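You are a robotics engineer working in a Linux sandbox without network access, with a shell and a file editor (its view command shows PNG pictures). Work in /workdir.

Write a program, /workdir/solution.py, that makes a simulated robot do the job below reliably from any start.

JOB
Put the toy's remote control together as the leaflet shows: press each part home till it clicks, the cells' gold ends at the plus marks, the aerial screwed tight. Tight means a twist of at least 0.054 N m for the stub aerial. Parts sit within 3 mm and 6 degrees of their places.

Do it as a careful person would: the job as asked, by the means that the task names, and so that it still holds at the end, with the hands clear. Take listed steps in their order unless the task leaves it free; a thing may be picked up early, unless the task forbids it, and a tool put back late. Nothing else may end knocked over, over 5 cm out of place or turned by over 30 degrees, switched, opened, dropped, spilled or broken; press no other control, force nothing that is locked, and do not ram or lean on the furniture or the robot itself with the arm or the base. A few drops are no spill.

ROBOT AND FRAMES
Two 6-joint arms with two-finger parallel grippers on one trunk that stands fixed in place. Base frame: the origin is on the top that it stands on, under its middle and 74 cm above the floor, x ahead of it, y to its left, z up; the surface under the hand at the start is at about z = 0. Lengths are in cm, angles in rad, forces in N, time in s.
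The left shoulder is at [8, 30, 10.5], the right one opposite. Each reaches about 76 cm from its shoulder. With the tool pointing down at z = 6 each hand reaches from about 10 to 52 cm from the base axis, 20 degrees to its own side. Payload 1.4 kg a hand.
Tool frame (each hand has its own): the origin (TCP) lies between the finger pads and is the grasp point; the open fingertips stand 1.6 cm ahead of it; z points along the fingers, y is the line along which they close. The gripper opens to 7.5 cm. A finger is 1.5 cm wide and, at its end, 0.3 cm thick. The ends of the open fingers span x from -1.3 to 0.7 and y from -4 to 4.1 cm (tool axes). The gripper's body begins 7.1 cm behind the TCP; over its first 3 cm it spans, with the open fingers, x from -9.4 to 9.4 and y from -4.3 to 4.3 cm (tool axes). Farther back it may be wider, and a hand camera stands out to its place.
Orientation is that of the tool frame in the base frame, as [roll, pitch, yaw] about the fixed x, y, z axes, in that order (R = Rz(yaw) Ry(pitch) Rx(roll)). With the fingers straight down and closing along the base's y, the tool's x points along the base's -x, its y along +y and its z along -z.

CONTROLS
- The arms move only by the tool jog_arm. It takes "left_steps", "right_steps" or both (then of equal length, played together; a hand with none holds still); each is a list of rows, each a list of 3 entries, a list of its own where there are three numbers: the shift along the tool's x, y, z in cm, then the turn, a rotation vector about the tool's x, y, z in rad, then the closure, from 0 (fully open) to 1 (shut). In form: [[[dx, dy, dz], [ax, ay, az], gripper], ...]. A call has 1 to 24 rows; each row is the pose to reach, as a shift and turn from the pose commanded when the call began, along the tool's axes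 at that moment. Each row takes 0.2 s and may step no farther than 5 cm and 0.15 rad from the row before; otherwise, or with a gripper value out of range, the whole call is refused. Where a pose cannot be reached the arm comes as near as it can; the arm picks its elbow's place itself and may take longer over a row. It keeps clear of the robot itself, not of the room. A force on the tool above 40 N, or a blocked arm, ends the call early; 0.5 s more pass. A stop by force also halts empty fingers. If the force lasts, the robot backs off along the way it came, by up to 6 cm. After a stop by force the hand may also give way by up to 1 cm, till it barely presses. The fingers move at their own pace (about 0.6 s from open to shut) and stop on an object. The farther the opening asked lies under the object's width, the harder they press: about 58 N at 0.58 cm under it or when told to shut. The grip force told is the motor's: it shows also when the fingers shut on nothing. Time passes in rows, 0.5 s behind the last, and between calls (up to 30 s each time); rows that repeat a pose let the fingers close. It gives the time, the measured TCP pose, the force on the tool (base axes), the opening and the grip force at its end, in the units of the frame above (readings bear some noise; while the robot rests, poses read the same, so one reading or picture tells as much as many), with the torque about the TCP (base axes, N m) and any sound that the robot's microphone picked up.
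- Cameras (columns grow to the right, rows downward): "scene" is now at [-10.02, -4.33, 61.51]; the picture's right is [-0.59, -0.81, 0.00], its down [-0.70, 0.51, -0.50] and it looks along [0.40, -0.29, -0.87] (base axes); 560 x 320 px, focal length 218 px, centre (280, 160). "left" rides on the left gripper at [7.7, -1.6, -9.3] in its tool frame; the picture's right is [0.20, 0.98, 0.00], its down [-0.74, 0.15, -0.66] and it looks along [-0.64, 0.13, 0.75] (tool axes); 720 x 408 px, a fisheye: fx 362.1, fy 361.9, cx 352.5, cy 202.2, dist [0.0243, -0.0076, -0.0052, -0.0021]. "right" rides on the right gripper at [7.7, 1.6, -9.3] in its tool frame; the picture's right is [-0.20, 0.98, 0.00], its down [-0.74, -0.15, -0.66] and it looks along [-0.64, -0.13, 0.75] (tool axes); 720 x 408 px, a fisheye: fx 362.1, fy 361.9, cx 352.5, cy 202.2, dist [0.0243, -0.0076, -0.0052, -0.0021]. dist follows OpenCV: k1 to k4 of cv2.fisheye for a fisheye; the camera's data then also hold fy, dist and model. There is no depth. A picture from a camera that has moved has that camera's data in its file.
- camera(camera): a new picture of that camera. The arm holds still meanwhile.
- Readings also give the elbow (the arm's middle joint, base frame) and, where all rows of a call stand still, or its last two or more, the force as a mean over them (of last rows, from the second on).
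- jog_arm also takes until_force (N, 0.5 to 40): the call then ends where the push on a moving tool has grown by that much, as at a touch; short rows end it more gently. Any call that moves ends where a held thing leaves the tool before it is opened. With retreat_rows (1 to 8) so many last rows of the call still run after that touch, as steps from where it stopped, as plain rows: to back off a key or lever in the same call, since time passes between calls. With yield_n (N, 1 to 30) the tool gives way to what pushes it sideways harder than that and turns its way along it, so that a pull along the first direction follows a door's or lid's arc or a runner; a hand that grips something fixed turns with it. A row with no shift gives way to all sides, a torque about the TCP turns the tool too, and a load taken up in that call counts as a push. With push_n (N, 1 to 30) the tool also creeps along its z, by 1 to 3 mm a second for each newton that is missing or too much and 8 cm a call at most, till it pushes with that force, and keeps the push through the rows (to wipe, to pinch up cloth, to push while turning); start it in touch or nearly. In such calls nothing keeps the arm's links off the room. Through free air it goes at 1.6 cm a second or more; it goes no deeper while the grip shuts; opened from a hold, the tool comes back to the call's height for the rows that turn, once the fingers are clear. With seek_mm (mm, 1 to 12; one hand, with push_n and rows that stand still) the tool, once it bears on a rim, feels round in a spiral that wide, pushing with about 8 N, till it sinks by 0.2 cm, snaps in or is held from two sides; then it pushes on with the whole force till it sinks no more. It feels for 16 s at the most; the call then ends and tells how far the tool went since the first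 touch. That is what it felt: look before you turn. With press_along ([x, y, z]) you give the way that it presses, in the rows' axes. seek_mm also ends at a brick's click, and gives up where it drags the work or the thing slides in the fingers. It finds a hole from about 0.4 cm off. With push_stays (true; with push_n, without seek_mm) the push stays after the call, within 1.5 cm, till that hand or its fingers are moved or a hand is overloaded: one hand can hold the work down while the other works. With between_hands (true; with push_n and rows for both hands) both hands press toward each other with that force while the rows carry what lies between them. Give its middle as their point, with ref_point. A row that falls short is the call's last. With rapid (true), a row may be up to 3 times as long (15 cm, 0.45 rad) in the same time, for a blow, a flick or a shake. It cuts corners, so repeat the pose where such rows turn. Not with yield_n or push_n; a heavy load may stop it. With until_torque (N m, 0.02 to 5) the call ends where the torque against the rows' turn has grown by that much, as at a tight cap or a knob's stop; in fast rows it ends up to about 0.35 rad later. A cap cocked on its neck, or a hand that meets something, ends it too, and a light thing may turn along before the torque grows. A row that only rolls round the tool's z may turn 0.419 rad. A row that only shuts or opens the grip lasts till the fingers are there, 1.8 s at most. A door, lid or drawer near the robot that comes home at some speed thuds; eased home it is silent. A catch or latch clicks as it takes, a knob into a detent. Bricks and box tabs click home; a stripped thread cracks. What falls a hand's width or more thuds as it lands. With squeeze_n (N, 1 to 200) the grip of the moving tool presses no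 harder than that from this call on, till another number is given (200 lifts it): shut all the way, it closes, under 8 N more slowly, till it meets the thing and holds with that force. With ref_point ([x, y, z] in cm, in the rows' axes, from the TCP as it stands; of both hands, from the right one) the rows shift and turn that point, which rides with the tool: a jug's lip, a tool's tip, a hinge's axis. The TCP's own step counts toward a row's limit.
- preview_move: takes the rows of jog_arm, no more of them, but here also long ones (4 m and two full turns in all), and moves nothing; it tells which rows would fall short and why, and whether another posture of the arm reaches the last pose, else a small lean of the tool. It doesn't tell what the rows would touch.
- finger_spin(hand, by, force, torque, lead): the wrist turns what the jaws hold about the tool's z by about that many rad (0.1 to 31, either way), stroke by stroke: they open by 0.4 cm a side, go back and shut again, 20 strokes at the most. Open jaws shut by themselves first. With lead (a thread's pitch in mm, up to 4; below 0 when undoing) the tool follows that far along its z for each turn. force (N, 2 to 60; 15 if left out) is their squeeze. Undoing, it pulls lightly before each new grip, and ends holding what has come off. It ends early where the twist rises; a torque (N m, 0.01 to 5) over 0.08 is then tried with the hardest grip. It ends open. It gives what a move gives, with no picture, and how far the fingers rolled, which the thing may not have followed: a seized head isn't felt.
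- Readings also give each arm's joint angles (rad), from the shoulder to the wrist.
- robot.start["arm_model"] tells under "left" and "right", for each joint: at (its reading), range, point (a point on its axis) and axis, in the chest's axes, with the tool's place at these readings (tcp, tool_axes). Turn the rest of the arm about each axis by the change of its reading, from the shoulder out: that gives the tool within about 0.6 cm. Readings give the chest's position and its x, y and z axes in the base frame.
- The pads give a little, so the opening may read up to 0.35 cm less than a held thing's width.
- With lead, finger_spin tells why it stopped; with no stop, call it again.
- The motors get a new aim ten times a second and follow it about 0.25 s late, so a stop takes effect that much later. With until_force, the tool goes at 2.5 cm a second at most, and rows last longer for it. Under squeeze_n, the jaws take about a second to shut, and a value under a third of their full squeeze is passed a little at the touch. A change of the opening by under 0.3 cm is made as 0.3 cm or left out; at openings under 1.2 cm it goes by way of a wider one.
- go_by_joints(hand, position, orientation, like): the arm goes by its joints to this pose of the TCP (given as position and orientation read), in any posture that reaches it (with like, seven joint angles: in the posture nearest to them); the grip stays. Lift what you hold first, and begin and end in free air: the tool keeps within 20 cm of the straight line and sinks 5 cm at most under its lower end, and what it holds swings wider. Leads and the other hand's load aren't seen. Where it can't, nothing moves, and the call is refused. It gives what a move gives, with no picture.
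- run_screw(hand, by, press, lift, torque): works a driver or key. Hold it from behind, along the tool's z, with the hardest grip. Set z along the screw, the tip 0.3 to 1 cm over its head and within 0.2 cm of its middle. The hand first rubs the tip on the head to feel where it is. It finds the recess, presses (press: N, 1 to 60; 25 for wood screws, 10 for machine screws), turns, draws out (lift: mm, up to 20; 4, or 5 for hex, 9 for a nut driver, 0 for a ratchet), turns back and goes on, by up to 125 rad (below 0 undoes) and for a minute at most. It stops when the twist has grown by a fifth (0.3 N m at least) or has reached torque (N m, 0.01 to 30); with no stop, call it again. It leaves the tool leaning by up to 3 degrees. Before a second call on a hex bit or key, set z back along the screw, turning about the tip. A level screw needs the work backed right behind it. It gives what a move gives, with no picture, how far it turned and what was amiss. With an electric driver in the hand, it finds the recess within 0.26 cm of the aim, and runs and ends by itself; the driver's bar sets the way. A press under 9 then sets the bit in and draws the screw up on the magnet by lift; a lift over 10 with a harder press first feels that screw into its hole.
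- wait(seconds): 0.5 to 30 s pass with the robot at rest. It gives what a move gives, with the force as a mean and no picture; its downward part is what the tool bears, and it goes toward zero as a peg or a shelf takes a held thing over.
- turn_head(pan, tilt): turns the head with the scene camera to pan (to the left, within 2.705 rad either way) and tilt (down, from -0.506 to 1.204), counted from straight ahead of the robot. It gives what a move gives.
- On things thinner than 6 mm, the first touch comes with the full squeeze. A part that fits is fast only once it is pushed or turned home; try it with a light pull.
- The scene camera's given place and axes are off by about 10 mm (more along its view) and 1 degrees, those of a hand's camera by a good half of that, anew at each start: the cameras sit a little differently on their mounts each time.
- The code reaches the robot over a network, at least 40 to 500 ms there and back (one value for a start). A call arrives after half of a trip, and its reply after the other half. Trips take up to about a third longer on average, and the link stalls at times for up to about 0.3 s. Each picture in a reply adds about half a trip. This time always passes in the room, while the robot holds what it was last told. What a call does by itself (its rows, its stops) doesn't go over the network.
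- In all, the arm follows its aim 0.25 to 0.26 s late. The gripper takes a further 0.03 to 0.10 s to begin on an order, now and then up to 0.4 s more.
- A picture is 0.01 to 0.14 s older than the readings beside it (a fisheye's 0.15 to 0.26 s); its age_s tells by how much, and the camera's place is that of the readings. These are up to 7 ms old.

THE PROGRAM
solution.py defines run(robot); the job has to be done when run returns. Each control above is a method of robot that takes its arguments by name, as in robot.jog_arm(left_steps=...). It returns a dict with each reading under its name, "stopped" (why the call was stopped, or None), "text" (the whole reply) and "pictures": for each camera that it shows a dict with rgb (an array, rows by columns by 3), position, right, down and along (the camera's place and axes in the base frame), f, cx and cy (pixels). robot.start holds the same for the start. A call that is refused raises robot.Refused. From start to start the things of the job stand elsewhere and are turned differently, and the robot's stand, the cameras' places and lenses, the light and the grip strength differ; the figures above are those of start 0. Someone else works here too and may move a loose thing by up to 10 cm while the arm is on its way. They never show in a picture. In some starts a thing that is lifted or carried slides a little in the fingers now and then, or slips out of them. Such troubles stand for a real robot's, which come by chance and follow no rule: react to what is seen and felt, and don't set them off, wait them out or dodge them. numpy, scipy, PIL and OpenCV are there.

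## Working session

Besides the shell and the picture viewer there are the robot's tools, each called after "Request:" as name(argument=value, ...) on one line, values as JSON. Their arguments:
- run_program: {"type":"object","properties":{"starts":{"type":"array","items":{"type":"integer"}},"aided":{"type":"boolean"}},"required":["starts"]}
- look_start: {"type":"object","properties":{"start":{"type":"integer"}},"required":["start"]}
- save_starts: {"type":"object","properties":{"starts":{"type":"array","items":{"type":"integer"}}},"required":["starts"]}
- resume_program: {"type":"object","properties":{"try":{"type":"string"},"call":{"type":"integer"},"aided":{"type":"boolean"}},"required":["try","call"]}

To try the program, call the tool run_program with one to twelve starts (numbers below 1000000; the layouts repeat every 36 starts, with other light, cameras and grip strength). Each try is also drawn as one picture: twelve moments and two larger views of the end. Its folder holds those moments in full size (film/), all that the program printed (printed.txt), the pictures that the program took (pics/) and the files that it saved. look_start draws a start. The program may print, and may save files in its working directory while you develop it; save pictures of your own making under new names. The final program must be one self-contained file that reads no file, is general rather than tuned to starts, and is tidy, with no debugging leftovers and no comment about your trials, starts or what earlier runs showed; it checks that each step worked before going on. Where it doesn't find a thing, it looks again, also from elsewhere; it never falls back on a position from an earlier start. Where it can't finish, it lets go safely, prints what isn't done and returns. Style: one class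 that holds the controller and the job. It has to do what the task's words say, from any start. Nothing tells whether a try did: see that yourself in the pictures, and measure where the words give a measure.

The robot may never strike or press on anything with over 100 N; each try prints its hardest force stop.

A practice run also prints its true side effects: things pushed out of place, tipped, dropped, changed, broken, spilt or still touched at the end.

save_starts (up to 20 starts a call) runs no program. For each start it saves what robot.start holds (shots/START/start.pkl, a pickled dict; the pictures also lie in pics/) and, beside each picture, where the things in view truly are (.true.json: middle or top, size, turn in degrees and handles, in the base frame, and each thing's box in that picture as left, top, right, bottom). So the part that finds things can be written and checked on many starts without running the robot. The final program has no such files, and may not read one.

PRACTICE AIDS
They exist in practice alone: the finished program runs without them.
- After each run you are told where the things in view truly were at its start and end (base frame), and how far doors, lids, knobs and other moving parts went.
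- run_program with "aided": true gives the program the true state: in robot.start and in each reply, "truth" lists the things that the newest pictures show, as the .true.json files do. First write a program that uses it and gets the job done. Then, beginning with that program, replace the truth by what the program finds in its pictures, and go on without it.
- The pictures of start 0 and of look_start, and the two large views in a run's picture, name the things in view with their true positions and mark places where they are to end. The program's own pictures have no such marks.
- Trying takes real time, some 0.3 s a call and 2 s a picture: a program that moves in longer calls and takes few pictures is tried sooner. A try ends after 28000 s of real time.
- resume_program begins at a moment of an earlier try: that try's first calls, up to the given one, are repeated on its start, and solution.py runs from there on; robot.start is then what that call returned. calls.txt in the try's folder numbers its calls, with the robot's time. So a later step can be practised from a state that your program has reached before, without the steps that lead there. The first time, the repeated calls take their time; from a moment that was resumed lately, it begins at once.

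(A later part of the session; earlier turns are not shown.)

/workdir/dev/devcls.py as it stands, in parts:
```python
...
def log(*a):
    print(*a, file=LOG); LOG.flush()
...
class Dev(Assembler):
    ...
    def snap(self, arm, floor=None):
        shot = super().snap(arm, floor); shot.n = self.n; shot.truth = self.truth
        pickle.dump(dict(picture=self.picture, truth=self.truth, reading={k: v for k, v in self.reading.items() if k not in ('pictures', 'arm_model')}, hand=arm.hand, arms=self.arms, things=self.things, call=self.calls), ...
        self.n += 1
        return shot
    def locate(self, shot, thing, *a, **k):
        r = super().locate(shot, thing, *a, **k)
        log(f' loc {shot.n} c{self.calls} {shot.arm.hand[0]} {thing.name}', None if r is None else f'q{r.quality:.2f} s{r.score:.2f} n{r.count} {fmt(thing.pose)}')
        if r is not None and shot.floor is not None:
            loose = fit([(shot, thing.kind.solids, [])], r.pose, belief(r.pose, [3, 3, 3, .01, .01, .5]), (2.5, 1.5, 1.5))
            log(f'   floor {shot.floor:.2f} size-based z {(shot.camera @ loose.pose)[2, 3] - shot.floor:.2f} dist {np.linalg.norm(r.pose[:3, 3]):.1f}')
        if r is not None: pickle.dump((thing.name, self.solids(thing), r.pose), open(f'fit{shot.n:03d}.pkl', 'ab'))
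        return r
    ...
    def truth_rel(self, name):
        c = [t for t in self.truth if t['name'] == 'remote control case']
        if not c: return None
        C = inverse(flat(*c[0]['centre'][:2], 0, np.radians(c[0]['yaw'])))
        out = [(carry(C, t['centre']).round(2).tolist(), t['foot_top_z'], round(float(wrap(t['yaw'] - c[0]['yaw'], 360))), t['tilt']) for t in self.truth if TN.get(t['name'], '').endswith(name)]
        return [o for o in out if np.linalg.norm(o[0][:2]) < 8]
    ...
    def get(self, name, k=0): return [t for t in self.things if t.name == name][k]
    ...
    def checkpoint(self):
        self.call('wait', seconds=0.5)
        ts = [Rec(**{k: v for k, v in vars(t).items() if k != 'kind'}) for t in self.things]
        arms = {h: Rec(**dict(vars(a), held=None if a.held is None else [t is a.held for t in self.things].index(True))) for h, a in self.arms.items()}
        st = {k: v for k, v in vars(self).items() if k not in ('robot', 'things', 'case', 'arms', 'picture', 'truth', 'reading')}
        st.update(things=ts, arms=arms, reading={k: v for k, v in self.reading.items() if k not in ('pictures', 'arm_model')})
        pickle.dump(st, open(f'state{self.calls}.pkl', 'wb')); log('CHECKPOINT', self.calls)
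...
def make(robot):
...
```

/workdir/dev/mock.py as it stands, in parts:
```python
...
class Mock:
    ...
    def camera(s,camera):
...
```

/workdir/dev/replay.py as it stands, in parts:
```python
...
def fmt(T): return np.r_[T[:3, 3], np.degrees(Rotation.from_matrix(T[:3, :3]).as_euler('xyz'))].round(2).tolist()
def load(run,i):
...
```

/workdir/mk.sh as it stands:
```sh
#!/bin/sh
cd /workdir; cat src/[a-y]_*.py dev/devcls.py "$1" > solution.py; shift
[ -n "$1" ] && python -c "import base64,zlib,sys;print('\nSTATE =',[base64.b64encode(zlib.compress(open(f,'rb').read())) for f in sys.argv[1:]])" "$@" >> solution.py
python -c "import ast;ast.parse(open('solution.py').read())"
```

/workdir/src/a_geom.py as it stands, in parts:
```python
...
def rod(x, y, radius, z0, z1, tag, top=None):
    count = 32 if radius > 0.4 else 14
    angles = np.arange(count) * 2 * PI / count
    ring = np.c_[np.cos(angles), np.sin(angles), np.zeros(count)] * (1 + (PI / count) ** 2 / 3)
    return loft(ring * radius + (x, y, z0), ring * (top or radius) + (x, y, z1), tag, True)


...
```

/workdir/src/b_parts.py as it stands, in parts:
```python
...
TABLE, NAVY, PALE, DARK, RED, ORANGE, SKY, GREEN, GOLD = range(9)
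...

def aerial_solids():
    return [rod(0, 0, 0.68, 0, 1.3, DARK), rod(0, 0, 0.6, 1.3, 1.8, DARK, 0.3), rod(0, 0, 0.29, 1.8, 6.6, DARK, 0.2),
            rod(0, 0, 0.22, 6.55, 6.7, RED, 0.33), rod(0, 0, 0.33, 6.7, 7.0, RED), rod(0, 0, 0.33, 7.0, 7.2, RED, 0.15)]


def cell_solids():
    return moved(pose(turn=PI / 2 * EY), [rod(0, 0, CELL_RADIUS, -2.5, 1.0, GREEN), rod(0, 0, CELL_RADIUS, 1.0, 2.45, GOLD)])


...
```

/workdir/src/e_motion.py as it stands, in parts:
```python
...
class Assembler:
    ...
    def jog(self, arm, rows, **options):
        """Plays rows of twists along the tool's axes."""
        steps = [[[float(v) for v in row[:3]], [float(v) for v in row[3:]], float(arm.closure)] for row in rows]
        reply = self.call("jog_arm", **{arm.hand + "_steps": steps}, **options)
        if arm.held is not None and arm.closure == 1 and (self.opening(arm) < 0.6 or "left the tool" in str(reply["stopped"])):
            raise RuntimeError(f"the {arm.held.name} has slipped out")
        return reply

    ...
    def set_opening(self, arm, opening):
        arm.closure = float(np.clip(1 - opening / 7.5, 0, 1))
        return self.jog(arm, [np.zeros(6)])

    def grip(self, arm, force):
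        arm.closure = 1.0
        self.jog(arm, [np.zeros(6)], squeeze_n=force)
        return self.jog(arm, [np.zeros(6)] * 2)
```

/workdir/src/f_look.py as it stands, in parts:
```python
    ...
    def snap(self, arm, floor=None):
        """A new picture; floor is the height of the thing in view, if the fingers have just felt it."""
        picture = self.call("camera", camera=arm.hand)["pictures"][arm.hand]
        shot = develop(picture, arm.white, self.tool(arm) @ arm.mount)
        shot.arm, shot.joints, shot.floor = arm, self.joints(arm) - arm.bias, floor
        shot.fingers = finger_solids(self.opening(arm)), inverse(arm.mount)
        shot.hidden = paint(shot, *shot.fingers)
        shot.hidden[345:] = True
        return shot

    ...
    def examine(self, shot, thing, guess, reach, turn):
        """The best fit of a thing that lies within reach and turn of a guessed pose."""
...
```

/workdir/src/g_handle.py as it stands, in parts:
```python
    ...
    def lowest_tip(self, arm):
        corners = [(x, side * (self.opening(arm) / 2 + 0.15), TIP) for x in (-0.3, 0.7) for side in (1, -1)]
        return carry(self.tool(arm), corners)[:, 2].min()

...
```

```bash
cd /workdir && ls runs runs/026_start61 runs/026_start61/pics | head -80; cat dev/show.py dev/lg.sh dev/replay.py dev/mock.py; cat runs/026_start61/log.txt | cut -c1-220
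```

```text
runs:
002_start1
004_start0
005_start0
006_start0
007_start23
008_start21
008_start25
008_start3
008_start32
008_start35
008_start6
009_start21
009_start3
010_start21
010_start3
010_start6
011_start21
011_start25
012_start21
012_start25
013_start25
014_start21
014_start25
015_start21
015_start25
016_start21
016_start25
016_start3
017_start21
017_start25
018_start21
019_start21
020_start21
020_start25
021_start25
022_start25
022_start61
023_start61
024_start25
025_start61
026_start61

runs/026_start61:
calls.txt
film
film.png
fit104.pkl
fit105.pkl
fit106.pkl
log.txt
pics
printed.txt
snap104.pkl
snap105.pkl
snap106.pkl
snap107.pkl
solution.py

runs/026_start61/pics:
463_left.json
463_left.png
466_left.json
466_left.png
471_left.json
471_left.png
475_left.json
475_left.png
# show.py run ids [scale] [crop|auto|full]
exec(open('/workdir/dev/lib.py').read())
d=sys.argv[1]; sc=float(sys.argv[3]) if len(sys.argv)>3 else 1; mode=sys.argv[4] if len(sys.argv)>4 else '100,0,620,260'; ims=[]
for i in sys.argv[2].split(','):
    raw=i.endswith('r'); i=int(i.rstrip('r'))
    D=pickle.load(open(f'{d}/snap{i:03d}.pkl','rb')); arm=D['arms'][D['hand']]; shot=develop(D['picture'],arm.white,None); shot.hidden=paint(shot,finger_solids(D['reading'][D['hand']+'_opening']),inverse(arm.mount),0); F=[]
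    try:
        f=open(f'{d}/fit{i:03d}.pkl','rb')
        while not raw: F.append(pickle.load(f))
    except (EOFError,FileNotFoundError): pass
    F=list({n:(n,s,T) for n,s,T in F}.values())
    items=[visible_edges(shot,s,T,[(b[1],b[2]) for b in F if b[0]!=n],0.12/sc).pixels for n,s,T in F]
    crop=None if mode=='auto' and items else [0,0,720,408] if mode in('full','auto') else [int(v) for v in mode.split(',')]
    ims.append(draw(D['picture']['rgb'],items[-1:] if crop is None else items,crop,sc,text=i))
cv2.imwrite('/workdir/pics/m.png',sheet(ims,1560))
#!/bin/sh
# lg.sh run [extra grep -v pattern]
cat /workdir/runs/$1/log.txt | cut -c1-${3:-200} | grep -v "^    [a-zA-Z~ ]*[~^]\| loc .*q0.[6-9]\| held .*q0.[5-9]\|   miss\|   bias\|^cam ${2:+\|$2}"
exec(open('/workdir/dev/lib.py').read())
for _f in [''.join(open(f).read() for f in sorted(glob.glob('/workdir/src/[e-y]_*.py')))]: exec(compile(_f,'cls','exec'))
def fmt(T): return np.r_[T[:3, 3], np.degrees(Rotation.from_matrix(T[:3, :3]).as_euler('xyz'))].round(2).tolist()
def load(run,i):
    D=pickle.load(open(f'/workdir/runs/{run}/snap{i:03d}.pkl','rb'))
    a=Assembler.__new__(Assembler); a.arms=D['arms']; a.things=D['things']; a.reading=D['reading']; a.sightings=[]; a.groups=1000
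    for t in a.things: t.kind=KINDS[t.name]
    a.case=[t for t in a.things if t.name=='case'][0]
    a.call=lambda *x,**k:dict(pictures={D['hand']:D['picture']})
    shot=a.snap(a.arms[D['hand']]); a.D=D
    a.get=lambda n,k=0:[t for t in a.things if t.name==n][k]
    return a,shot
# local kinematic stand-in for the robot (no physics): mock.py start [program]
import sys,os,pickle,json,time
import numpy as np
os.makedirs('/tmp/mock',exist_ok=True)
START=int(sys.argv[1]); PROG=sys.argv[2] if len(sys.argv)>2 else '/workdir/solution.py'
wd=f'/tmp/mock/{START}'; os.system(f'rm -rf {wd}; mkdir -p {wd}'); os.chdir(wd)
exec(compile(open(PROG).read(),PROG,'exec'))
NAMES={'remote control case': 'case', 'parts rest': 'rest', 'circuit board': 'board', 'lever switch': 'lying switch', 'horn button': 'button', 'radio module': 'module','face cover': 'face cover', 'lever knob': 'knob', 'stub aerial': 'aerial', 'battery cell': 'cell', 'battery cover': 'battery cover'}
def layout(s):
    f='/workdir/dev/layouts.json'
    if os.path.exists(f): return json.load(open(f))[s%36]
    seen={}
    for c in ['scene','right','left']:
        for t in json.load(open(f'/workdir/shots/{s}/pics/000_{c}.true.json'))['things']: seen[(t['name'],tuple(t['centre']))]=t
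    return list(seen.values())
SEATZ={'board':1.17,'switch':1.33,'button':1.33,'module':1.33,'face cover':1.15,'knob':3.1,'aerial':3.0,'cell':1.36,'battery cover':1.15}
class Mock:
    class Refused(Exception): pass
    def __init__(s,n):
        st=pickle.load(open(f'/workdir/shots/{n}/start.pkl','rb')); s.st=st; s.t=0; s.truth=layout(n); s.n=0
        s.arms={h:arm_of(st['arm_model'][h],np.array(st['chest position'])) for h in HANDS}
        s.T={h:tool_of(st,h) for h in HANDS}; s.open={h:7.5 for h in HANDS}; s.held={h:None for h in HANDS}
        X,NOM=pickle.load(open('/workdir/dev/fing.pkl','rb'))[1:]
        s.mount={}
        for h in HANDS:
            a=Rec(hand=h); me=Rec(reading=st,opening=lambda a:7.5); Assembler.calibrate_camera(me,a,st['pictures'][h]); s.mount[h]=a.mount; setattr(s,'white'+h,a.white)
        s.obj=[]
        for t in s.truth:
            k=NAMES.get(t['name'])
            if k: s.obj.append(Rec(name=k,full=t['name'],on=None,T=flat(*t['centre'][:2],{'board':1.5,'aerial':.6,'cell':t['centre'][2]}.get(k,0),np.radians(t['yaw']))))
        s.case=[o for o in s.obj if o.name=='case'][0]
        s.start=dict(st,truth=s.truth)
    def reply(s,**k):
        r=dict(stopped=None,text='t: 0',t=s.t)
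        for h in HANDS:
            r.update({h+'_position':s.T[h][:3,3].round(2).tolist(),h+'_orientation':Rotation.from_matrix(s.T[h][:3,:3]).as_euler('xyz').round(3).tolist(),h+'_opening':round(s.open[h],2),h+'_ft_force':[0,0,0],h+'_torque':[0,0,0],h+'_gripper_force':0})
        r.update(k); return r
    def jog_arm(s,left_steps=None,right_steps=None,**k):
        out={}
        for h,rows in (('left',left_steps),('right',right_steps)):
            if not rows: continue
            if len(rows)>24: raise s.Refused('rows')
            T0=s.T[h]; prev=T0
            for d,a,g in rows:
                T=T0@pose(d,np.array(a,float)); o=offset(prev,T)
                if np.linalg.norm(o[:3])>5 or np.linalg.norm(o[3:])>(0.15 if np.linalg.norm(o[3:5])>1e-3 else 0.419) or not 0<=g<=1: raise s.Refused(f'step {o}')
                if leeway(s.arms[h],backward(s.arms[h],T))<-0.005: out['text']='out of reach'; break
                prev=s.T[h]=T; s.t+=.2
            if s.held[h]: s.held[h][0].T=T@s.held[h][1]; s.follow()
            want=7.5*(1-g)
            if s.held[h] and want>s.open[h]+.05:
                o=s.held[h][0]; s.held[h]=None; s.release(o)
            if not s.held[h]:
                if want<s.open[h]:
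                    for o in s.obj:
                        K=KINDS[o.name]; p=carry(inverse(o.T)@T,(0,0,1.4))
                        if o.name!='rest' and o.on is None and (p>K.low-.1).all() and (p<K.high+.1).all():
                            w=GRASPS[o.name][0].width
                            if want<w<s.open[h]+.1: s.held[h]=(o,inverse(T)@o.T); want=w-.1; break
                s.open[h]=want
            if not k and len(rows)==6 and rows[-1]==rows[-2]==rows[-3] and T[2,3]<T0[2,3]-1.5: out['text']='heard: snap'
            if k.get('push_n'):
                low=lambda S,T:carry(T,np.vstack([np.vstack([x.low,x.high]) for x in S]))[:,2].min()
                gap=low(finger_solids(s.open[h]),T)-.16; rel=carry(inverse(s.case.T)@T,(0,0,1.6)); over=abs(rel[0])<7.5 and abs(rel[1])<3.1
                if s.held[h]:
                    o=s.held[h][0]; gap=min(gap,low(KINDS[o.name].solids,o.T))
                    if over and o is not s.case: gap=o.T[2,3]-SEATZ.get(o.name,0); out['text']='heard: snap'*(k['push_n']>10)
                elif any(o.name in('board','aerial') and o.on is None and np.linalg.norm(o.T[:2,3]-T[:2,3])<3 for o in s.obj): gap-=1.66 if T[2,3]>3.1 else .6
                elif over and s.open[h]<6: gap=min(gap-2.1,2); out['text']='heard: snap'*(k['push_n']>10)
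                T=s.T[h]=shifted(T,-gap*EZ)
                if s.held[h]: s.held[h][0].T=T@s.held[h][1]; s.follow()
        return s.reply(**out)
    def follow(s):
        for o in s.obj:
            if o.on is not None: o.T=s.case.T@o.on
    def release(s,o):
        rel=inverse(s.case.T)@o.T
        if o.name=='lying switch' and abs(o.T[2,1])>.6: o.name='switch'; o.T=o.T@LYING; rel=inverse(s.case.T)@o.T
        if o is not s.case and abs(rel[0,3])<7.5 and abs(rel[1,3])<3.1: o.on=rel
        else: o.T=flat(*o.T[:2,3],.71*(o.name=='cell'),yaw_of(o.T)); s.follow()
    def wait(s,seconds): return s.reply()
    def camera(s,camera):
        if os.environ.get('BLIND'): return dict(stopped=None,text='',pictures={camera:None},truth=[])
        h=camera; p=dict(s.st['pictures'][h]); lens=lens_of(p); C=s.T[h]@s.mount[h]; V=inverse(C)
        rays=rays_of(lens,pixel_grid(lens).reshape(-1,2))
        sc=[(KINDS[o.name].solids+(mark_solids(2.81,1)+mark_solids(-2.81,1) if o.name=='case' else []),V@o.T) for o in s.obj if np.linalg.norm(o.T[:3,3]-C[:3,3])<40]+[(finger_solids(s.open[h]),inverse(s.mount[h]))]
        d,tag,nr,b=cast(sc,rays); tone=np.array([[t[1:4] for t in TONES if t[0]==k][0] for k in range(9)])[tag]
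        L=tone[:,0]+np.where(b>=0,0.35*((nr@C[:3,:3].T)@unit((.3,.2,1))-1),0); g=L-(tone[:,1]+tone[:,2])/3
        rgb=(np.exp(np.c_[g+tone[:,1],g,g+tone[:,2]])*getattr(s,'white'+h)-4).reshape(408,720,3)
        p['rgb']=np.clip(cv2.GaussianBlur(rgb,(0,0),.8)+np.random.randn(408,720,3),0,255).astype(np.uint8)
        return dict(stopped=None,text='',pictures={h:p},truth=[])
robot=Mock(START); t0=time.time(); run(robot); print('mock',START,'done in',round(time.time()-t0),'s; robot time',round(robot.t))
 loc 104 c409 l aerial q0.88 s0.69 n146 [33.94, 21.38, 0.52, 1.3, -0.01, -89.11]
plan [0.0, 0.05, 2.1, -180.0, 0.0, -90.0] 0.7328970209402157 2.96
 loc 105 c412 l aerial q0.90 s0.71 n160 [33.79, 21.52, 0.75, 1.52, 0.13, -74.99]
 loc 106 c417 l aerial q0.79 s0.61 n212 [33.69, 21.51, 0.9, 3.55, -0.05, -78.13]
   touch c420 0.55 14.98 0.32 179.95 3.16 -176.17 F 0.7 -0.2 0.3 o 2.96
 loc 107 c421 l aerial None
Traceback (most recent call last):
  File "solution.py", line 1483, in run
    d.pick(th, p); d.checkpoint()
    ~~~~~~^^^^^^^
  File "solution.py", line 1229, in pick
    self.sight(arm, thing, self.lowest_tip(arm) - hold.ground)
    ~~~~~~~~~~^^^^^^^^^^^^^^^^^^^^^^^^^^^^^^^^^^^^^^^^^^^^^^^^
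  File "solution.py", line 1215, in sight
    raise RuntimeError(f"the {thing.name} is not where it was")
RuntimeError: the aerial is not where it was
```

View /workdir/start0/pics/000_scene.png

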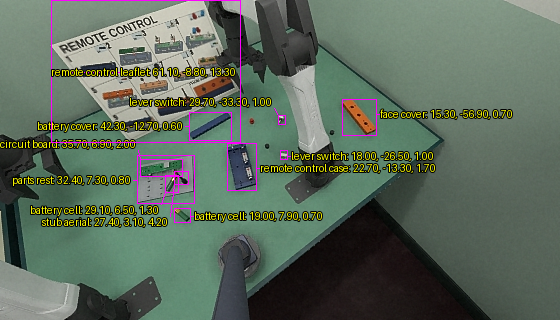

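```bash
cd /workdir && export OMP_NUM_THREADS=1 && python - <<'E'
import re
p='src/b_parts.py'; s=open(p).read()
a=s.index('def aerial_solids'); b=s.index('def cell_solids')
s=s[:a]+'''def aerial_solids():
    return [rod(0, 0, 0.666, 0, 1.34, DARK), rod(0, 0, 0.666, 1.34, 1.89, DARK, 0.35), rod(0, 0, 0.317, 1.89, 6.48, DARK, 0.228),
            rod(0, 0, 0.224, 6.48, 6.58, RED, 0.324), rod(0, 0, 0.324, 6.58, 6.95, RED), rod(0, 0, 0.324, 6.95, 7.2, RED, 0.18)]


'''+s[b:]
open(p,'w').write(s)
p='src/f_look.py'; s=open(p).read()
s=s.replace('shot.hidden[345:] = True','shot.hidden[392:] = True\n        shot.hidden[345:, :290] = shot.hidden[345:, 420:] = True')
open(p,'w').write(s)
E
python dev/show.py runs/026_start61 105,106,107r 1 full; cat dev/lib.py
```

```text
import sys,pickle,glob,time,json
np_=__import__('numpy'); np_.set_printoptions(suppress=True,linewidth=200,precision=3)
for _f in sorted(glob.glob('/workdir/src/[a-d]_*.py')): exec(compile(open(_f).read(),_f,'exec'))
def tool_of(r,h): return pose(r[h+'_position'],Rotation.from_euler('xyz',r[h+'_orientation']).as_matrix())
def draw(rgb,items,crop=None,sc=3,gam=0.65,text=''):
    im=(255*(rgb[:,:,::-1]/255.)**gam).astype(np.uint8)
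    if crop is None:
        pts=np.vstack(items); crop=[max(0,int(pts[:,0].min())-12),max(0,int(pts[:,1].min())-12),int(pts[:,0].max())+12,int(pts[:,1].max())+12]
    im=cv2.resize(im[crop[1]:crop[3],crop[0]:crop[2]],None,fx=sc,fy=sc,interpolation=cv2.INTER_CUBIC)
    for uv,c in zip(items,[(0,255,255),(255,0,255),(255,255,0),(0,0,255)]*25):
        for u,v in ((uv-crop[:2]+.5)*sc-.5).round().astype(int):
            if 0<=v<im.shape[0] and 0<=u<im.shape[1]: im[v,u]=c
    cv2.putText(im,str(text),(2,12),0,0.42,(255,255,255))
    return im
def sheet(ims,W=1500):
    rows=[];cur=[];w=0
    for im in ims:
        im=im[:,:W]
        if w+im.shape[1]>W: rows.append(cur);cur=[];w=0
        cur.append(im);w+=im.shape[1]
    rows.append(cur); out=[]
    for r in rows:
        h=max(i.shape[0] for i in r); o=np.zeros((h,W,3),np.uint8); x=0
        for i in r: o[:i.shape[0],x:x+i.shape[1]]=i; x+=i.shape[1]
        out.append(o)
    return np.vstack(out)
PAL=np.array([(90,140,90),(160,40,20),(255,255,255),(0,0,0),(0,0,255),(0,130,255),(255,200,0),(0,255,0),(0,230,230)],np.uint8)
def classes(shot): 
    im=PAL[shot.odds.argmax(0)]; im[shot.odds.max(0)<0.4]=(200,0,200); return im
```

View /workdir/pics/m.png

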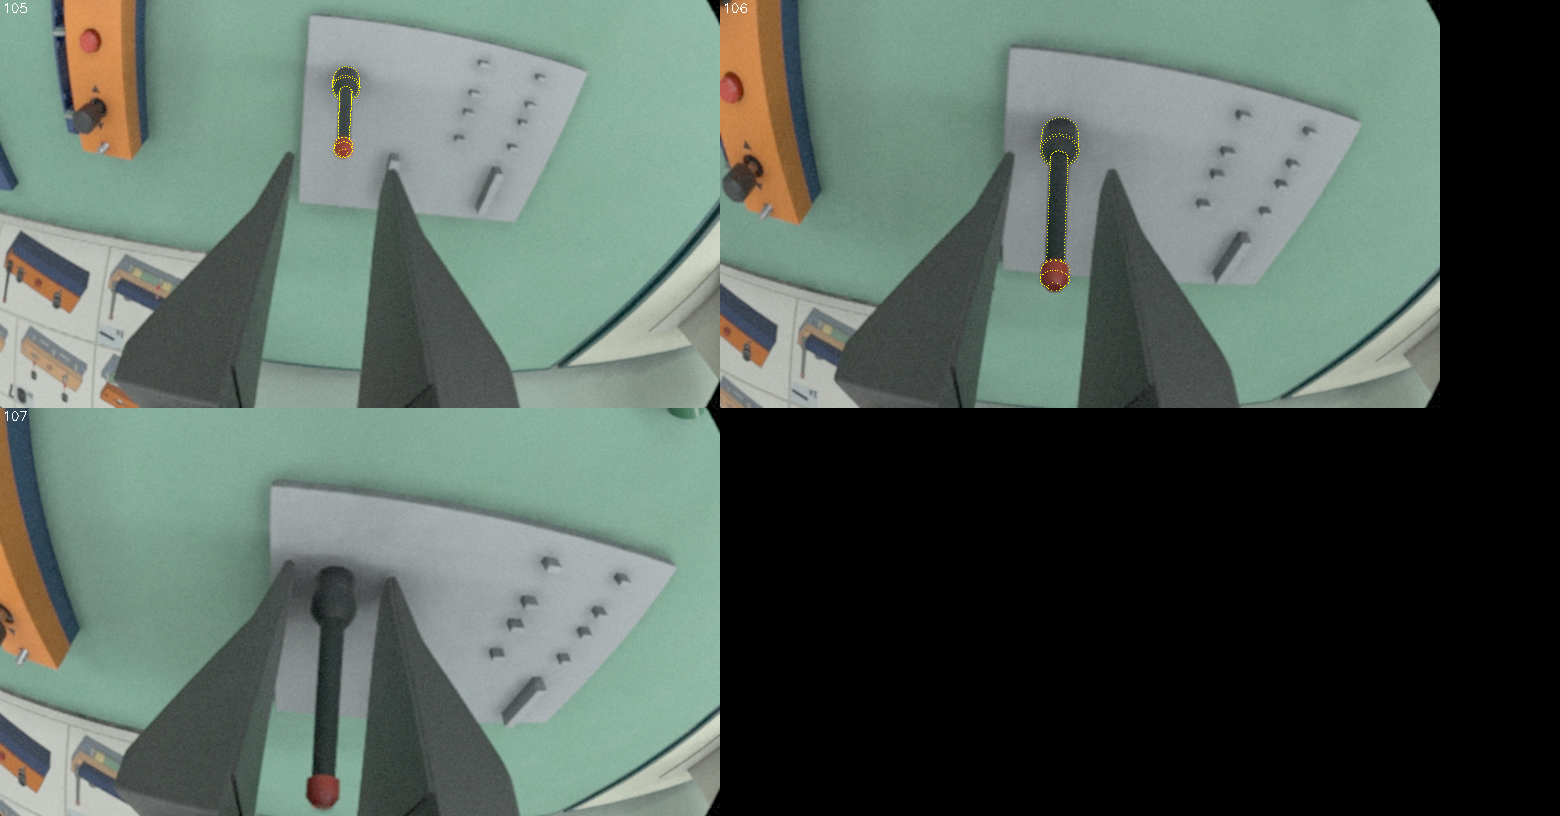

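```bash
cd /workdir && export OMP_NUM_THREADS=1 && cat > /tmp/t.py <<'E'
exec(open('/workdir/dev/replay.py').read())
for i in (105,106,107):
    a,shot=load('026_start61',i); th=a.get('aerial'); arm=shot.arm
    for floor in ((None,a.lowest_tip(arm)) if i==107 else (None,)):
        shot.floor=floor
        r=a.examine(shot,th,th.pose,1.5,0.2)
        print(i,floor,round(r.quality,2),round(r.score,2),r.count,fmt(shot.camera@r.pose), (arm.mount@r.pose)[:3,3])
E
python /tmp/t.py
```

```text
105 None 0.94 0.73 187 [33.8, 21.52, 0.67, 0.83, 0.47, -91.6] [ 0.137  0.14  10.053]
106 None 0.93 0.65 268 [33.77, 21.53, 0.69, 1.72, 0.28, -84.33] [ 0.123 -0.021  4.256]
107 None 0.57 0.61 207 [33.3, 21.32, 0.65, -0.44, 0.14, -89.74] [ 0.483 -0.147  1.534]
107 0.5576394055317906 0.57 0.6 170 [33.72, 21.37, 0.64, -0.09, 0.16, -89.06] [ 0.059 -0.101  1.574]
```

```bash
cd /workdir && ./mk.sh dev/x7.py runs/025_start61/state405.pkl && echo ok
```

```text
ok
```

Request:
resume_program(try="025_start61", call=405, aided=true)

```text
start 61: the program ran to its end; ended at 771 s after 42 calls; force stops 0; side effects: none; picture: runs/027_start61/film.png
truly, at the start (base frame, cm): remote control case middle [32.3, 6.2, 1.7], turned -4.0 degrees; horn button middle [37.1, -27.5, 0.9], turned -15.0 degrees; battery cell middle [16.2, 31.4, 0.7], turned -97.0 degrees; battery cell middle [23.2, 28.0, 0.7], turned -129.0 degrees; circuit board middle [39.9, 28.1, 2.0], turned -86.0 degrees; lever switch middle [26.0, -36.6, 1.0], turned 26.0 degrees; lever switch middle [45.4, -3.3, 1.0], turned -114.0 degrees; radio module middle [16.6, -20.1, 0.5], turned 58.0 degrees; face cover middle [17.8, -0.4, 0.7], turned -85.0 degrees; lever knob middle [28.5, -1.9, 0.6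], turned -68.0 degrees; lever knob middle [37.9, -17.6, 0.6], turned 11.0 degrees; stub aerial middle [34.2, 21.0, 4.2], turned -86.0 degrees; battery cover middle [39.4, -9.2, 0.6], turned -175.0 degrees; parts rest middle [36.8, 26.9, 0.8], turned -86.0 degrees; remote control leaflet middle [60.9, -6.9, 13.3], turned -89.0 degrees
truly, at the end (base frame, cm): remote control case middle [30.2, 13.1, 1.7], turned -35.0 degrees; horn button middle [30.8, 14.0, 2.2], turned 38.0 degrees; battery cell middle [23.2, 28.0, 0.7], turned -129.0 degrees; lever switch middle [34.2, 11.7, 2.7], turned -124.0 degrees; lever switch middle [27.4, 16.4, 2.7], turned -124.0 degrees; face cover middle [30.8, 14.1, 1.9], turned -35.0 degrees; lever knob middle [34.2, 11.7, 3.9], turned -13.0 degrees; lever knob middle [27.5, 16.4, 3.9], turned 120.0 degrees; stub aerial middle [36.4, 10.2, 6.5], turned -160.0 degrees; battery cover middle [39.4, -9.2, 0.6], turned -175.0 degrees; parts rest middle [36.8, 26.9, 0.8], turned -86.0 degrees; remote control leaflet middle [60.9, -6.9, 13.3], turned -89.0 degrees
```

```bash
cd /workdir && cat runs/027_start61/log.txt | cut -c1-330; tail -12 runs/027_start61/calls.txt | cut -c1-200
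```

```text
 loc 104 c409 l aerial q0.94 s0.68 n153 [33.95, 21.43, 0.44, 0.64, 0.13, -88.71]
plan [0.0, 0.05, 2.1, -180.0, 0.0, -90.0] 0.8785485583305275 2.96
 loc 105 c412 l aerial q0.96 s0.73 n184 [33.82, 21.57, 0.67, 0.92, 0.08, -74.05]
 loc 106 c416 l aerial q0.95 s0.68 n265 [33.74, 21.52, 0.69, 1.73, 0.31, -86.04]
   touch c419 0.56 15.03 0.15 179.86 1.01 -175.53 F -0.4 0.2 3.5 o 2.96
 loc 107 c420 l aerial q0.50 s0.61 n175 [33.78, 21.37, 0.51, 0.39, 0.8, -128.92]
   floor 0.41 size-based z 0.20 dist 11.8
   grip c425 1.29 54.8 [-0.1, -0.1, 0.5]
   hold [-0.04, -0.04, 0.06] [0.3, -0.1, -0.1]
CHECKPOINT 427
 loc 108 c429 l case q0.82 s0.56 n505 [32.26, 6.57, 0.05, 0.18, 0.42, -3.17]
 held 108 aerial () q0.74 s0.78 n134 d [0.03, -0.0, -0.03] [-0.0, 0.6, -0.2] open 1.29
   miss [-0.08, 0.17, 5.4] [1.1, -0.2, 0.3]
 loc 109 c431 l case q0.84 s0.62 n671 [32.31, 6.52, 0.02, -0.1, 0.39, -3.09]
 held 109 aerial () q0.75 s0.75 n143 d [-0.0, 0.01, 0.01] [-0.1, -0.0, 0.0] open 1.29
   miss [-0.04, -0.1, 0.05] [0.1, 0.7, -0.0]
 loc 110 c433 l case q0.84 s0.63 n712 [32.38, 6.57, 0.03, -0.15, 0.45, -2.98]
 held 110 aerial () q0.65 s0.65 n129 d [-0.0, -0.01, -0.0] [0.1, -0.1, 0.0] open 1.29
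   miss [0.18, -0.09, -0.11] [0.2, 0.2, -0.1]
 loc 111 c435 l case q0.83 s0.62 n712 [32.38, 6.58, 0.04, -0.05, 0.36, -2.9]
 held 111 aerial () q0.65 s0.67 n126 d [0.0, -0.0, -0.0] [0.0, 0.1, -0.1] open 1.29
   miss [0.08, -0.08, -0.04] [-0.5, -0.0, -0.0]
   touch c437 6.87 1.04 2.97 0.05 -0.35 -90.04 F 1.7 -1.0 2.8 o 1.29
 loc 112 c438 l case q0.86 s0.65 n813 [32.42, 6.48, 0.02, -0.19, 0.51, -3.43]
 held 112 aerial () q0.67 s0.67 n123 d [-0.09, 0.01, 0.03] [-0.1, -0.6, 0.0] open 1.29
   miss [-0.05, 0.04, 0.33] [0.8, -0.1, 0.5]
   TAP c438 6.9 1.2 2.98 0.85 -0.1 -89.52 F 1.7 -1.0 2.8 o 1.29
      truth [([6.83, 1.18, 6.6], [3.0, 10.2], -87, 0)] case [32.42, 6.48, 0.02, -0.19, 0.51, -3.43]
CHECKPOINT 439
   !! 440 None ['fingers rolled: 3.002', 'strokes: 3']
SPIN 686.6 [0.641, 0.702, 0.0, 1.168, 1.251, 1.552, -0.365] [-0.02, 0.02, 0.02] 4.22
   spun c440 6.72 1.59 2.93 0.61 0.31 -141.2 F 0.5 -0.6 0.4 o 4.22
truth [([6.86, 1.14, 6.5], [2.9, 10.1], 101, 0)] [{'name': 'remote control case', 'centre': [32.2, 6.6, 1.7], 'size': [15.0, 6.2, 3.4], 'yaw': -2.0, 'tilt': 0, 'foot_top_z': [0.0, 3.4]}]
   !! 442 the grip shut on nothing ['fingers rolled: 4.538', 'strokes: 2', 'stopped: the grip shut on nothing']
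SPIN 765.7 [0.703, 0.588, 0.0, 1.393, 1.145, 1.541, -1.201] [0.01, 0.0, -0.04] 0.0
   spun c442 6.53 1.73 1.91 0.75 0.09 167.36 F 0.2 -0.4 0.3 o 0.0
truth [([6.74, 1.18, 6.5], [2.9, 10.1], -125, 0)] [{'name': 'remote control case', 'centre': [30.2, 13.1, 1.7], 'size': [15.0, 6.2, 3.4], 'yaw': -35.0, 'tilt': 0, 'foot_top_z': [0.0, 3.4]}]
   !! 444 the jaws are shut, and hold nothing ['fingers rolled: 0.0', 'strokes: 0', 'stopped: the jaws are shut, and hold nothing']
SPIN 768.2 [0.703, 0.588, 0.0, 1.393, 1.145, 1.541, -1.201] [0.01, 0.0, -0.01] 0.0
   spun c444 6.52 1.73 1.9 0.75 0.09 167.36 F 1.3 0.1 -0.4 o 0.0
truth [([6.74, 1.18, 6.5], [2.9, 10.1], -125, 0)] [{'name': 'remote control case', 'centre': [30.2, 13.1, 1.7], 'size': [15.0, 6.2, 3.4], 'yaw': -35.0, 'tilt': 0, 'foot_top_z': [0.0, 3.4]}]
   !! 446 the jaws are shut, and hold nothing ['fingers rolled: 0.0', 'strokes: 0', 'stopped: the jaws are shut, and hold nothing']
SPIN 770.6 [0.703, 0.588, 0.0, 1.395, 1.145, 1.541, -1.201] [0.01, 0.04, 0.02] 0.0
   spun c446 6.52 1.73 1.9 0.75 0.09 167.36 F -0.4 -0.6 -0.3 o 0.0
truth [([6.74, 1.18, 6.5], [2.9, 10.1], -125, 0)] [{'name': 'remote control case', 'centre': [30.2, 13.1, 1.7], 'size': [15.0, 6.2, 3.4], 'yaw': -35.0, 'tilt': 0, 'foot_top_z': [0.0, 3.4]}]
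436 658.7 s jog_arm
437 660.6 s jog_arm
438 660.8 s camera
439 662.3 s wait
440 686.6 s finger_spin
441 686.8 s camera
442 765.7 s finger_spin
443 765.9 s camera
444 768.2 s finger_spin
445 768.3 s camera
446 770.6 s finger_spin
447 770.8 s camera
```

```bash
cd /workdir && python dev/show.py runs/027_start61 112,113r,114r 1 full; ls runs/027_start61/film; cat runs/027_start61/printed.txt | head -20
```

```text
00_615s.png
01_615s.png
02_648s.png
03_648s.png
04_648s.png
05_687s.png
06_687s.png
07_766s.png
08_766s.png
09_766s.png
10_771s.png
11_771s.png
```

View /workdir/runs/027_start61/film.png

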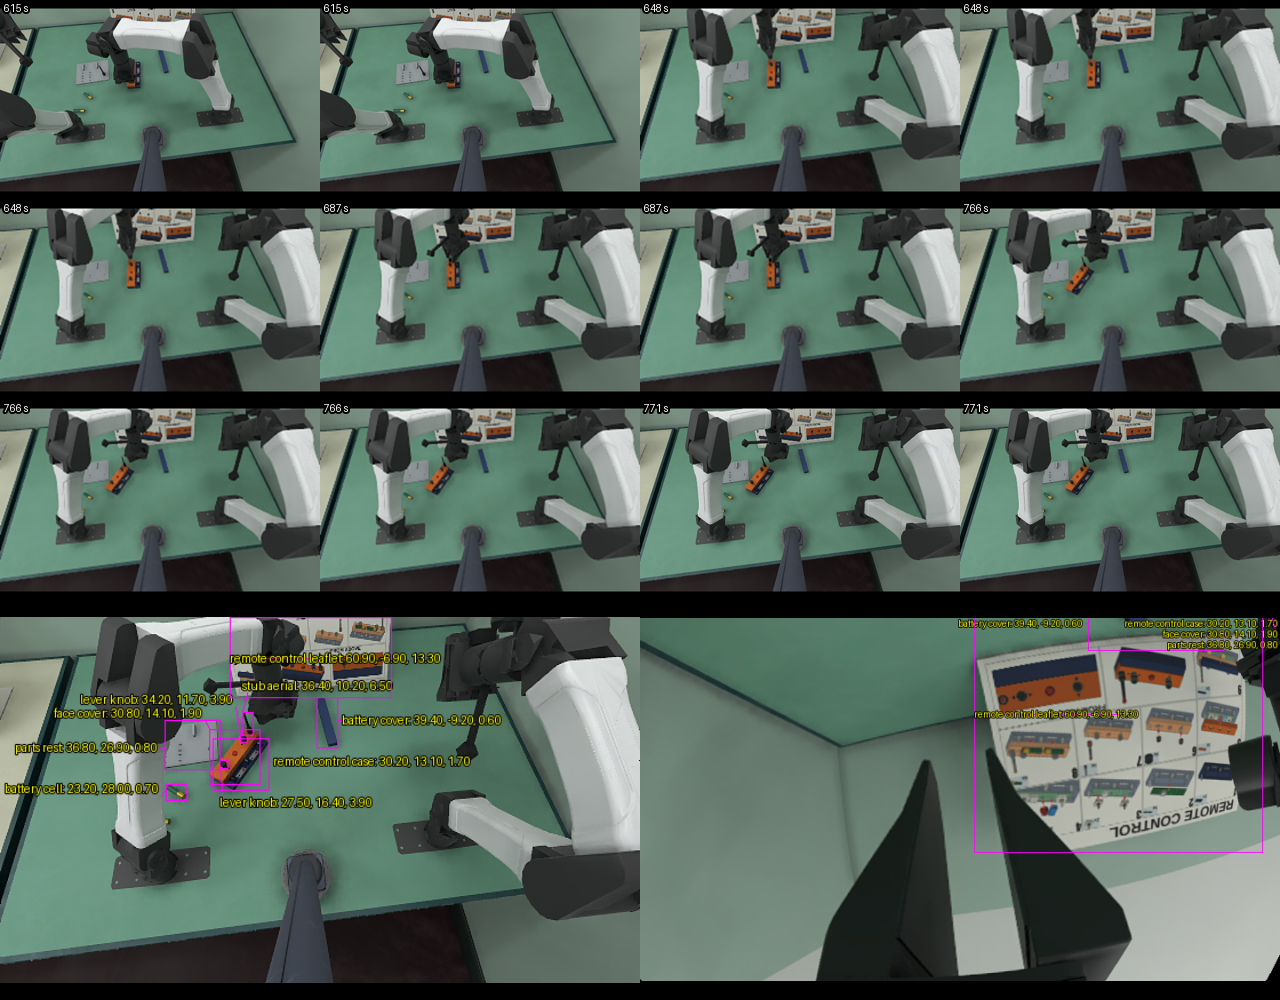

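View /workdir/pics/m.png

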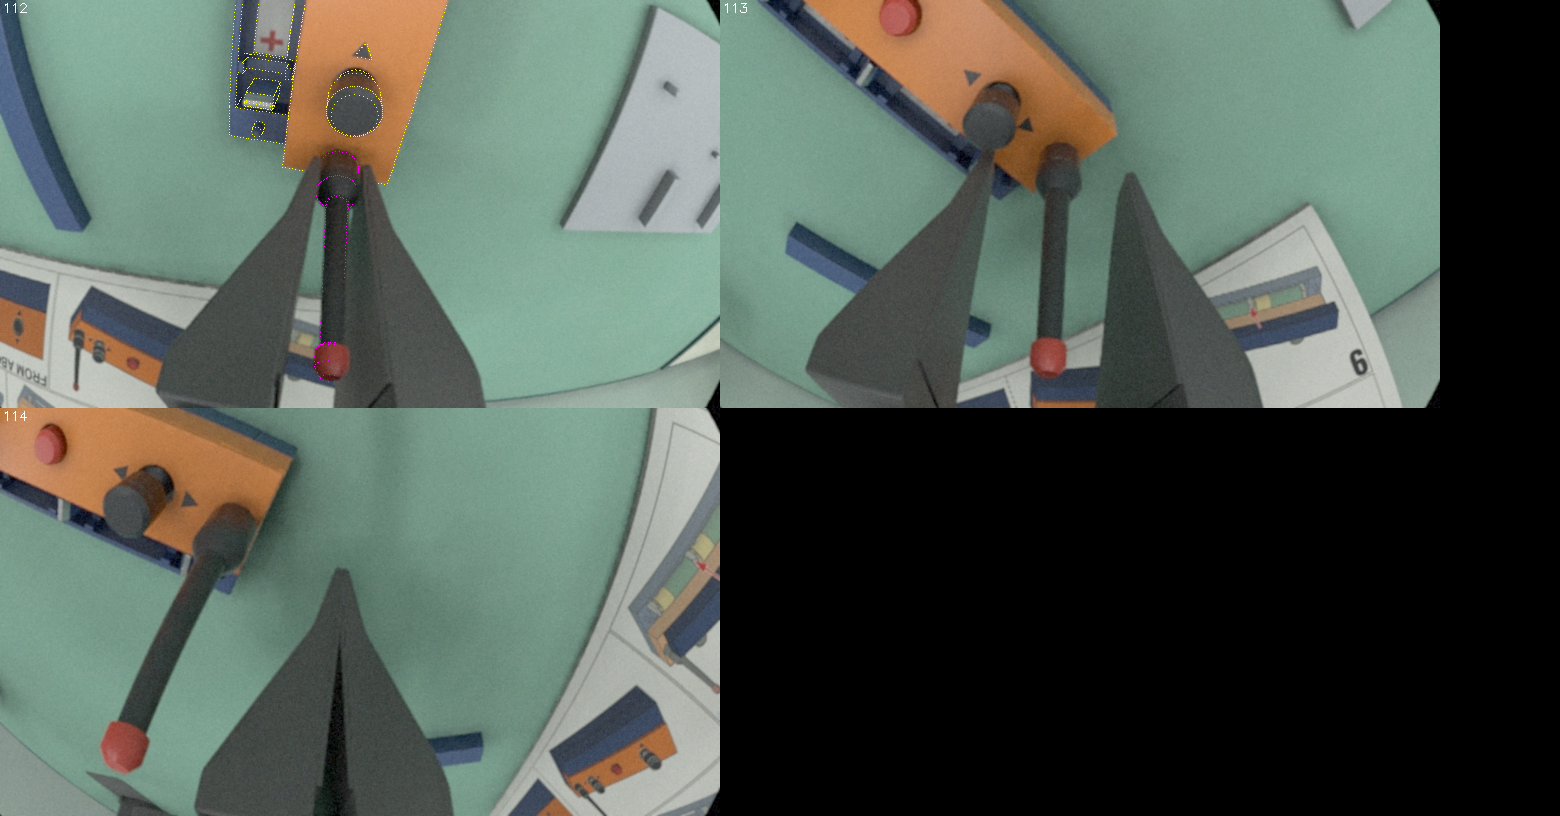

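```bash
cd /workdir && cat > dev/x8.py <<'E'


def run(robot):
    d, fresh = make(robot)
    try:
        arm = d.arms['left']; th = arm.held
        def roll(a, n=None, **k):
            n = n or int(np.ceil(abs(a) / 0.4))
            return d.jog(arm, [np.r_[0, 0, 0, 0, 0, a * (i + 1) / n] for i in range(n)] + [np.r_[0, 0, 0, 0, 0, a]] * 2, **k)
        def st(tag):
            r = d.reading; log('  ', tag, 'c', d.calls, 'j6', r['left_joint angles'][6], 'T', r['left_torque'], 'F', r['left_ft_force'], 'o', r['left_opening'], r['left_gripper_force'], r['left_position'])
        def look():
            shot = d.snap(arm); d.locate(shot, d.case); log('truth', d.truth_rel('aerial'), [(t['centre'], t['yaw']) for t in d.truth if 'case' in t['name']])
        arm.held = None; th.pose = None
        st('start'); roll(0.6); st('first')
        for k in range(22):
            d.set_opening(arm, 1.95); roll(-1.2); st('back')
            d.grip(arm, 20); roll(1.2); st('turned'); look()
            if k % 4 == 3: d.checkpoint()
    except Exception: log(traceback.format_exc())
E
ls runs/027_start61/*.pkl | grep state; ./mk.sh dev/x8.py runs/027_start61/state439.pkl && echo ok
```

```text
runs/027_start61/state427.pkl
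runs/027_start61/state439.pkl
ok
```

Request:
resume_program(try="027_start61", call=439, aided=true)

```text
start 61: the program ran to its end; ended at 832 s after 138 calls; force stops 0; side effects: rc aerial is still touched; picture: runs/028_start61/film.png
truly, at the start (base frame, cm): remote control case middle [32.3, 6.2, 1.7], turned -4.0 degrees; horn button middle [37.1, -27.5, 0.9], turned -15.0 degrees; battery cell middle [16.2, 31.4, 0.7], turned -97.0 degrees; battery cell middle [23.2, 28.0, 0.7], turned -129.0 degrees; circuit board middle [39.9, 28.1, 2.0], turned -86.0 degrees; lever switch middle [26.0, -36.6, 1.0], turned 26.0 degrees; lever switch middle [45.4, -3.3, 1.0], turned -114.0 degrees; radio module middle [16.6, -20.1, 0.5], turned 58.0 degrees; face cover middle [17.8, -0.4, 0.7], turned -85.0 degrees; lever knob middle [28.5, -1.9, 0.6], turned -68.0 degrees; lever knob middle [37.9, -17.6, 0.6], turned 11.0 degrees; stub aerial middle [34.2, 21.0, 4.2], turned -86.0 degrees; battery cover middle [39.4, -9.2, 0.6], turned -175.0 degrees; parts rest middle [36.8, 26.9, 0.8], turned -86.0 degrees; remote control leaflet middle [60.9, -6.9, 13.3], turned -89.0 degrees
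truly, at the end (base frame, cm): remote control case middle [35.0, 11.7, 1.8], turned -60.0 degrees; horn button middle [35.9, 12.3, 2.4], turned 13.0 degrees; battery cell middle [23.2, 28.0, 0.7], turned -129.0 degrees; lever switch middle [38.1, 8.8, 2.9], turned -149.0 degrees; lever switch middle [33.9, 15.8, 2.8], turned -149.0 degrees; face cover middle [36.0, 12.3, 2.1], turned -60.0 degrees; lever knob middle [38.0, 8.8, 4.1], turned -38.0 degrees; lever knob middle [33.9, 15.9, 3.9], turned 96.0 degrees; stub aerial middle [39.5, 6.5, 6.5], turned -141.0 degrees; battery cover middle [39.4, -9.2, 0.6], turned -175.0 degrees; parts rest middle [36.6, 27.7, 0.8], turned -90.0 degrees; remote control leaflet middle [60.9, -6.9, 13.3], turned -89.0 degrees
```

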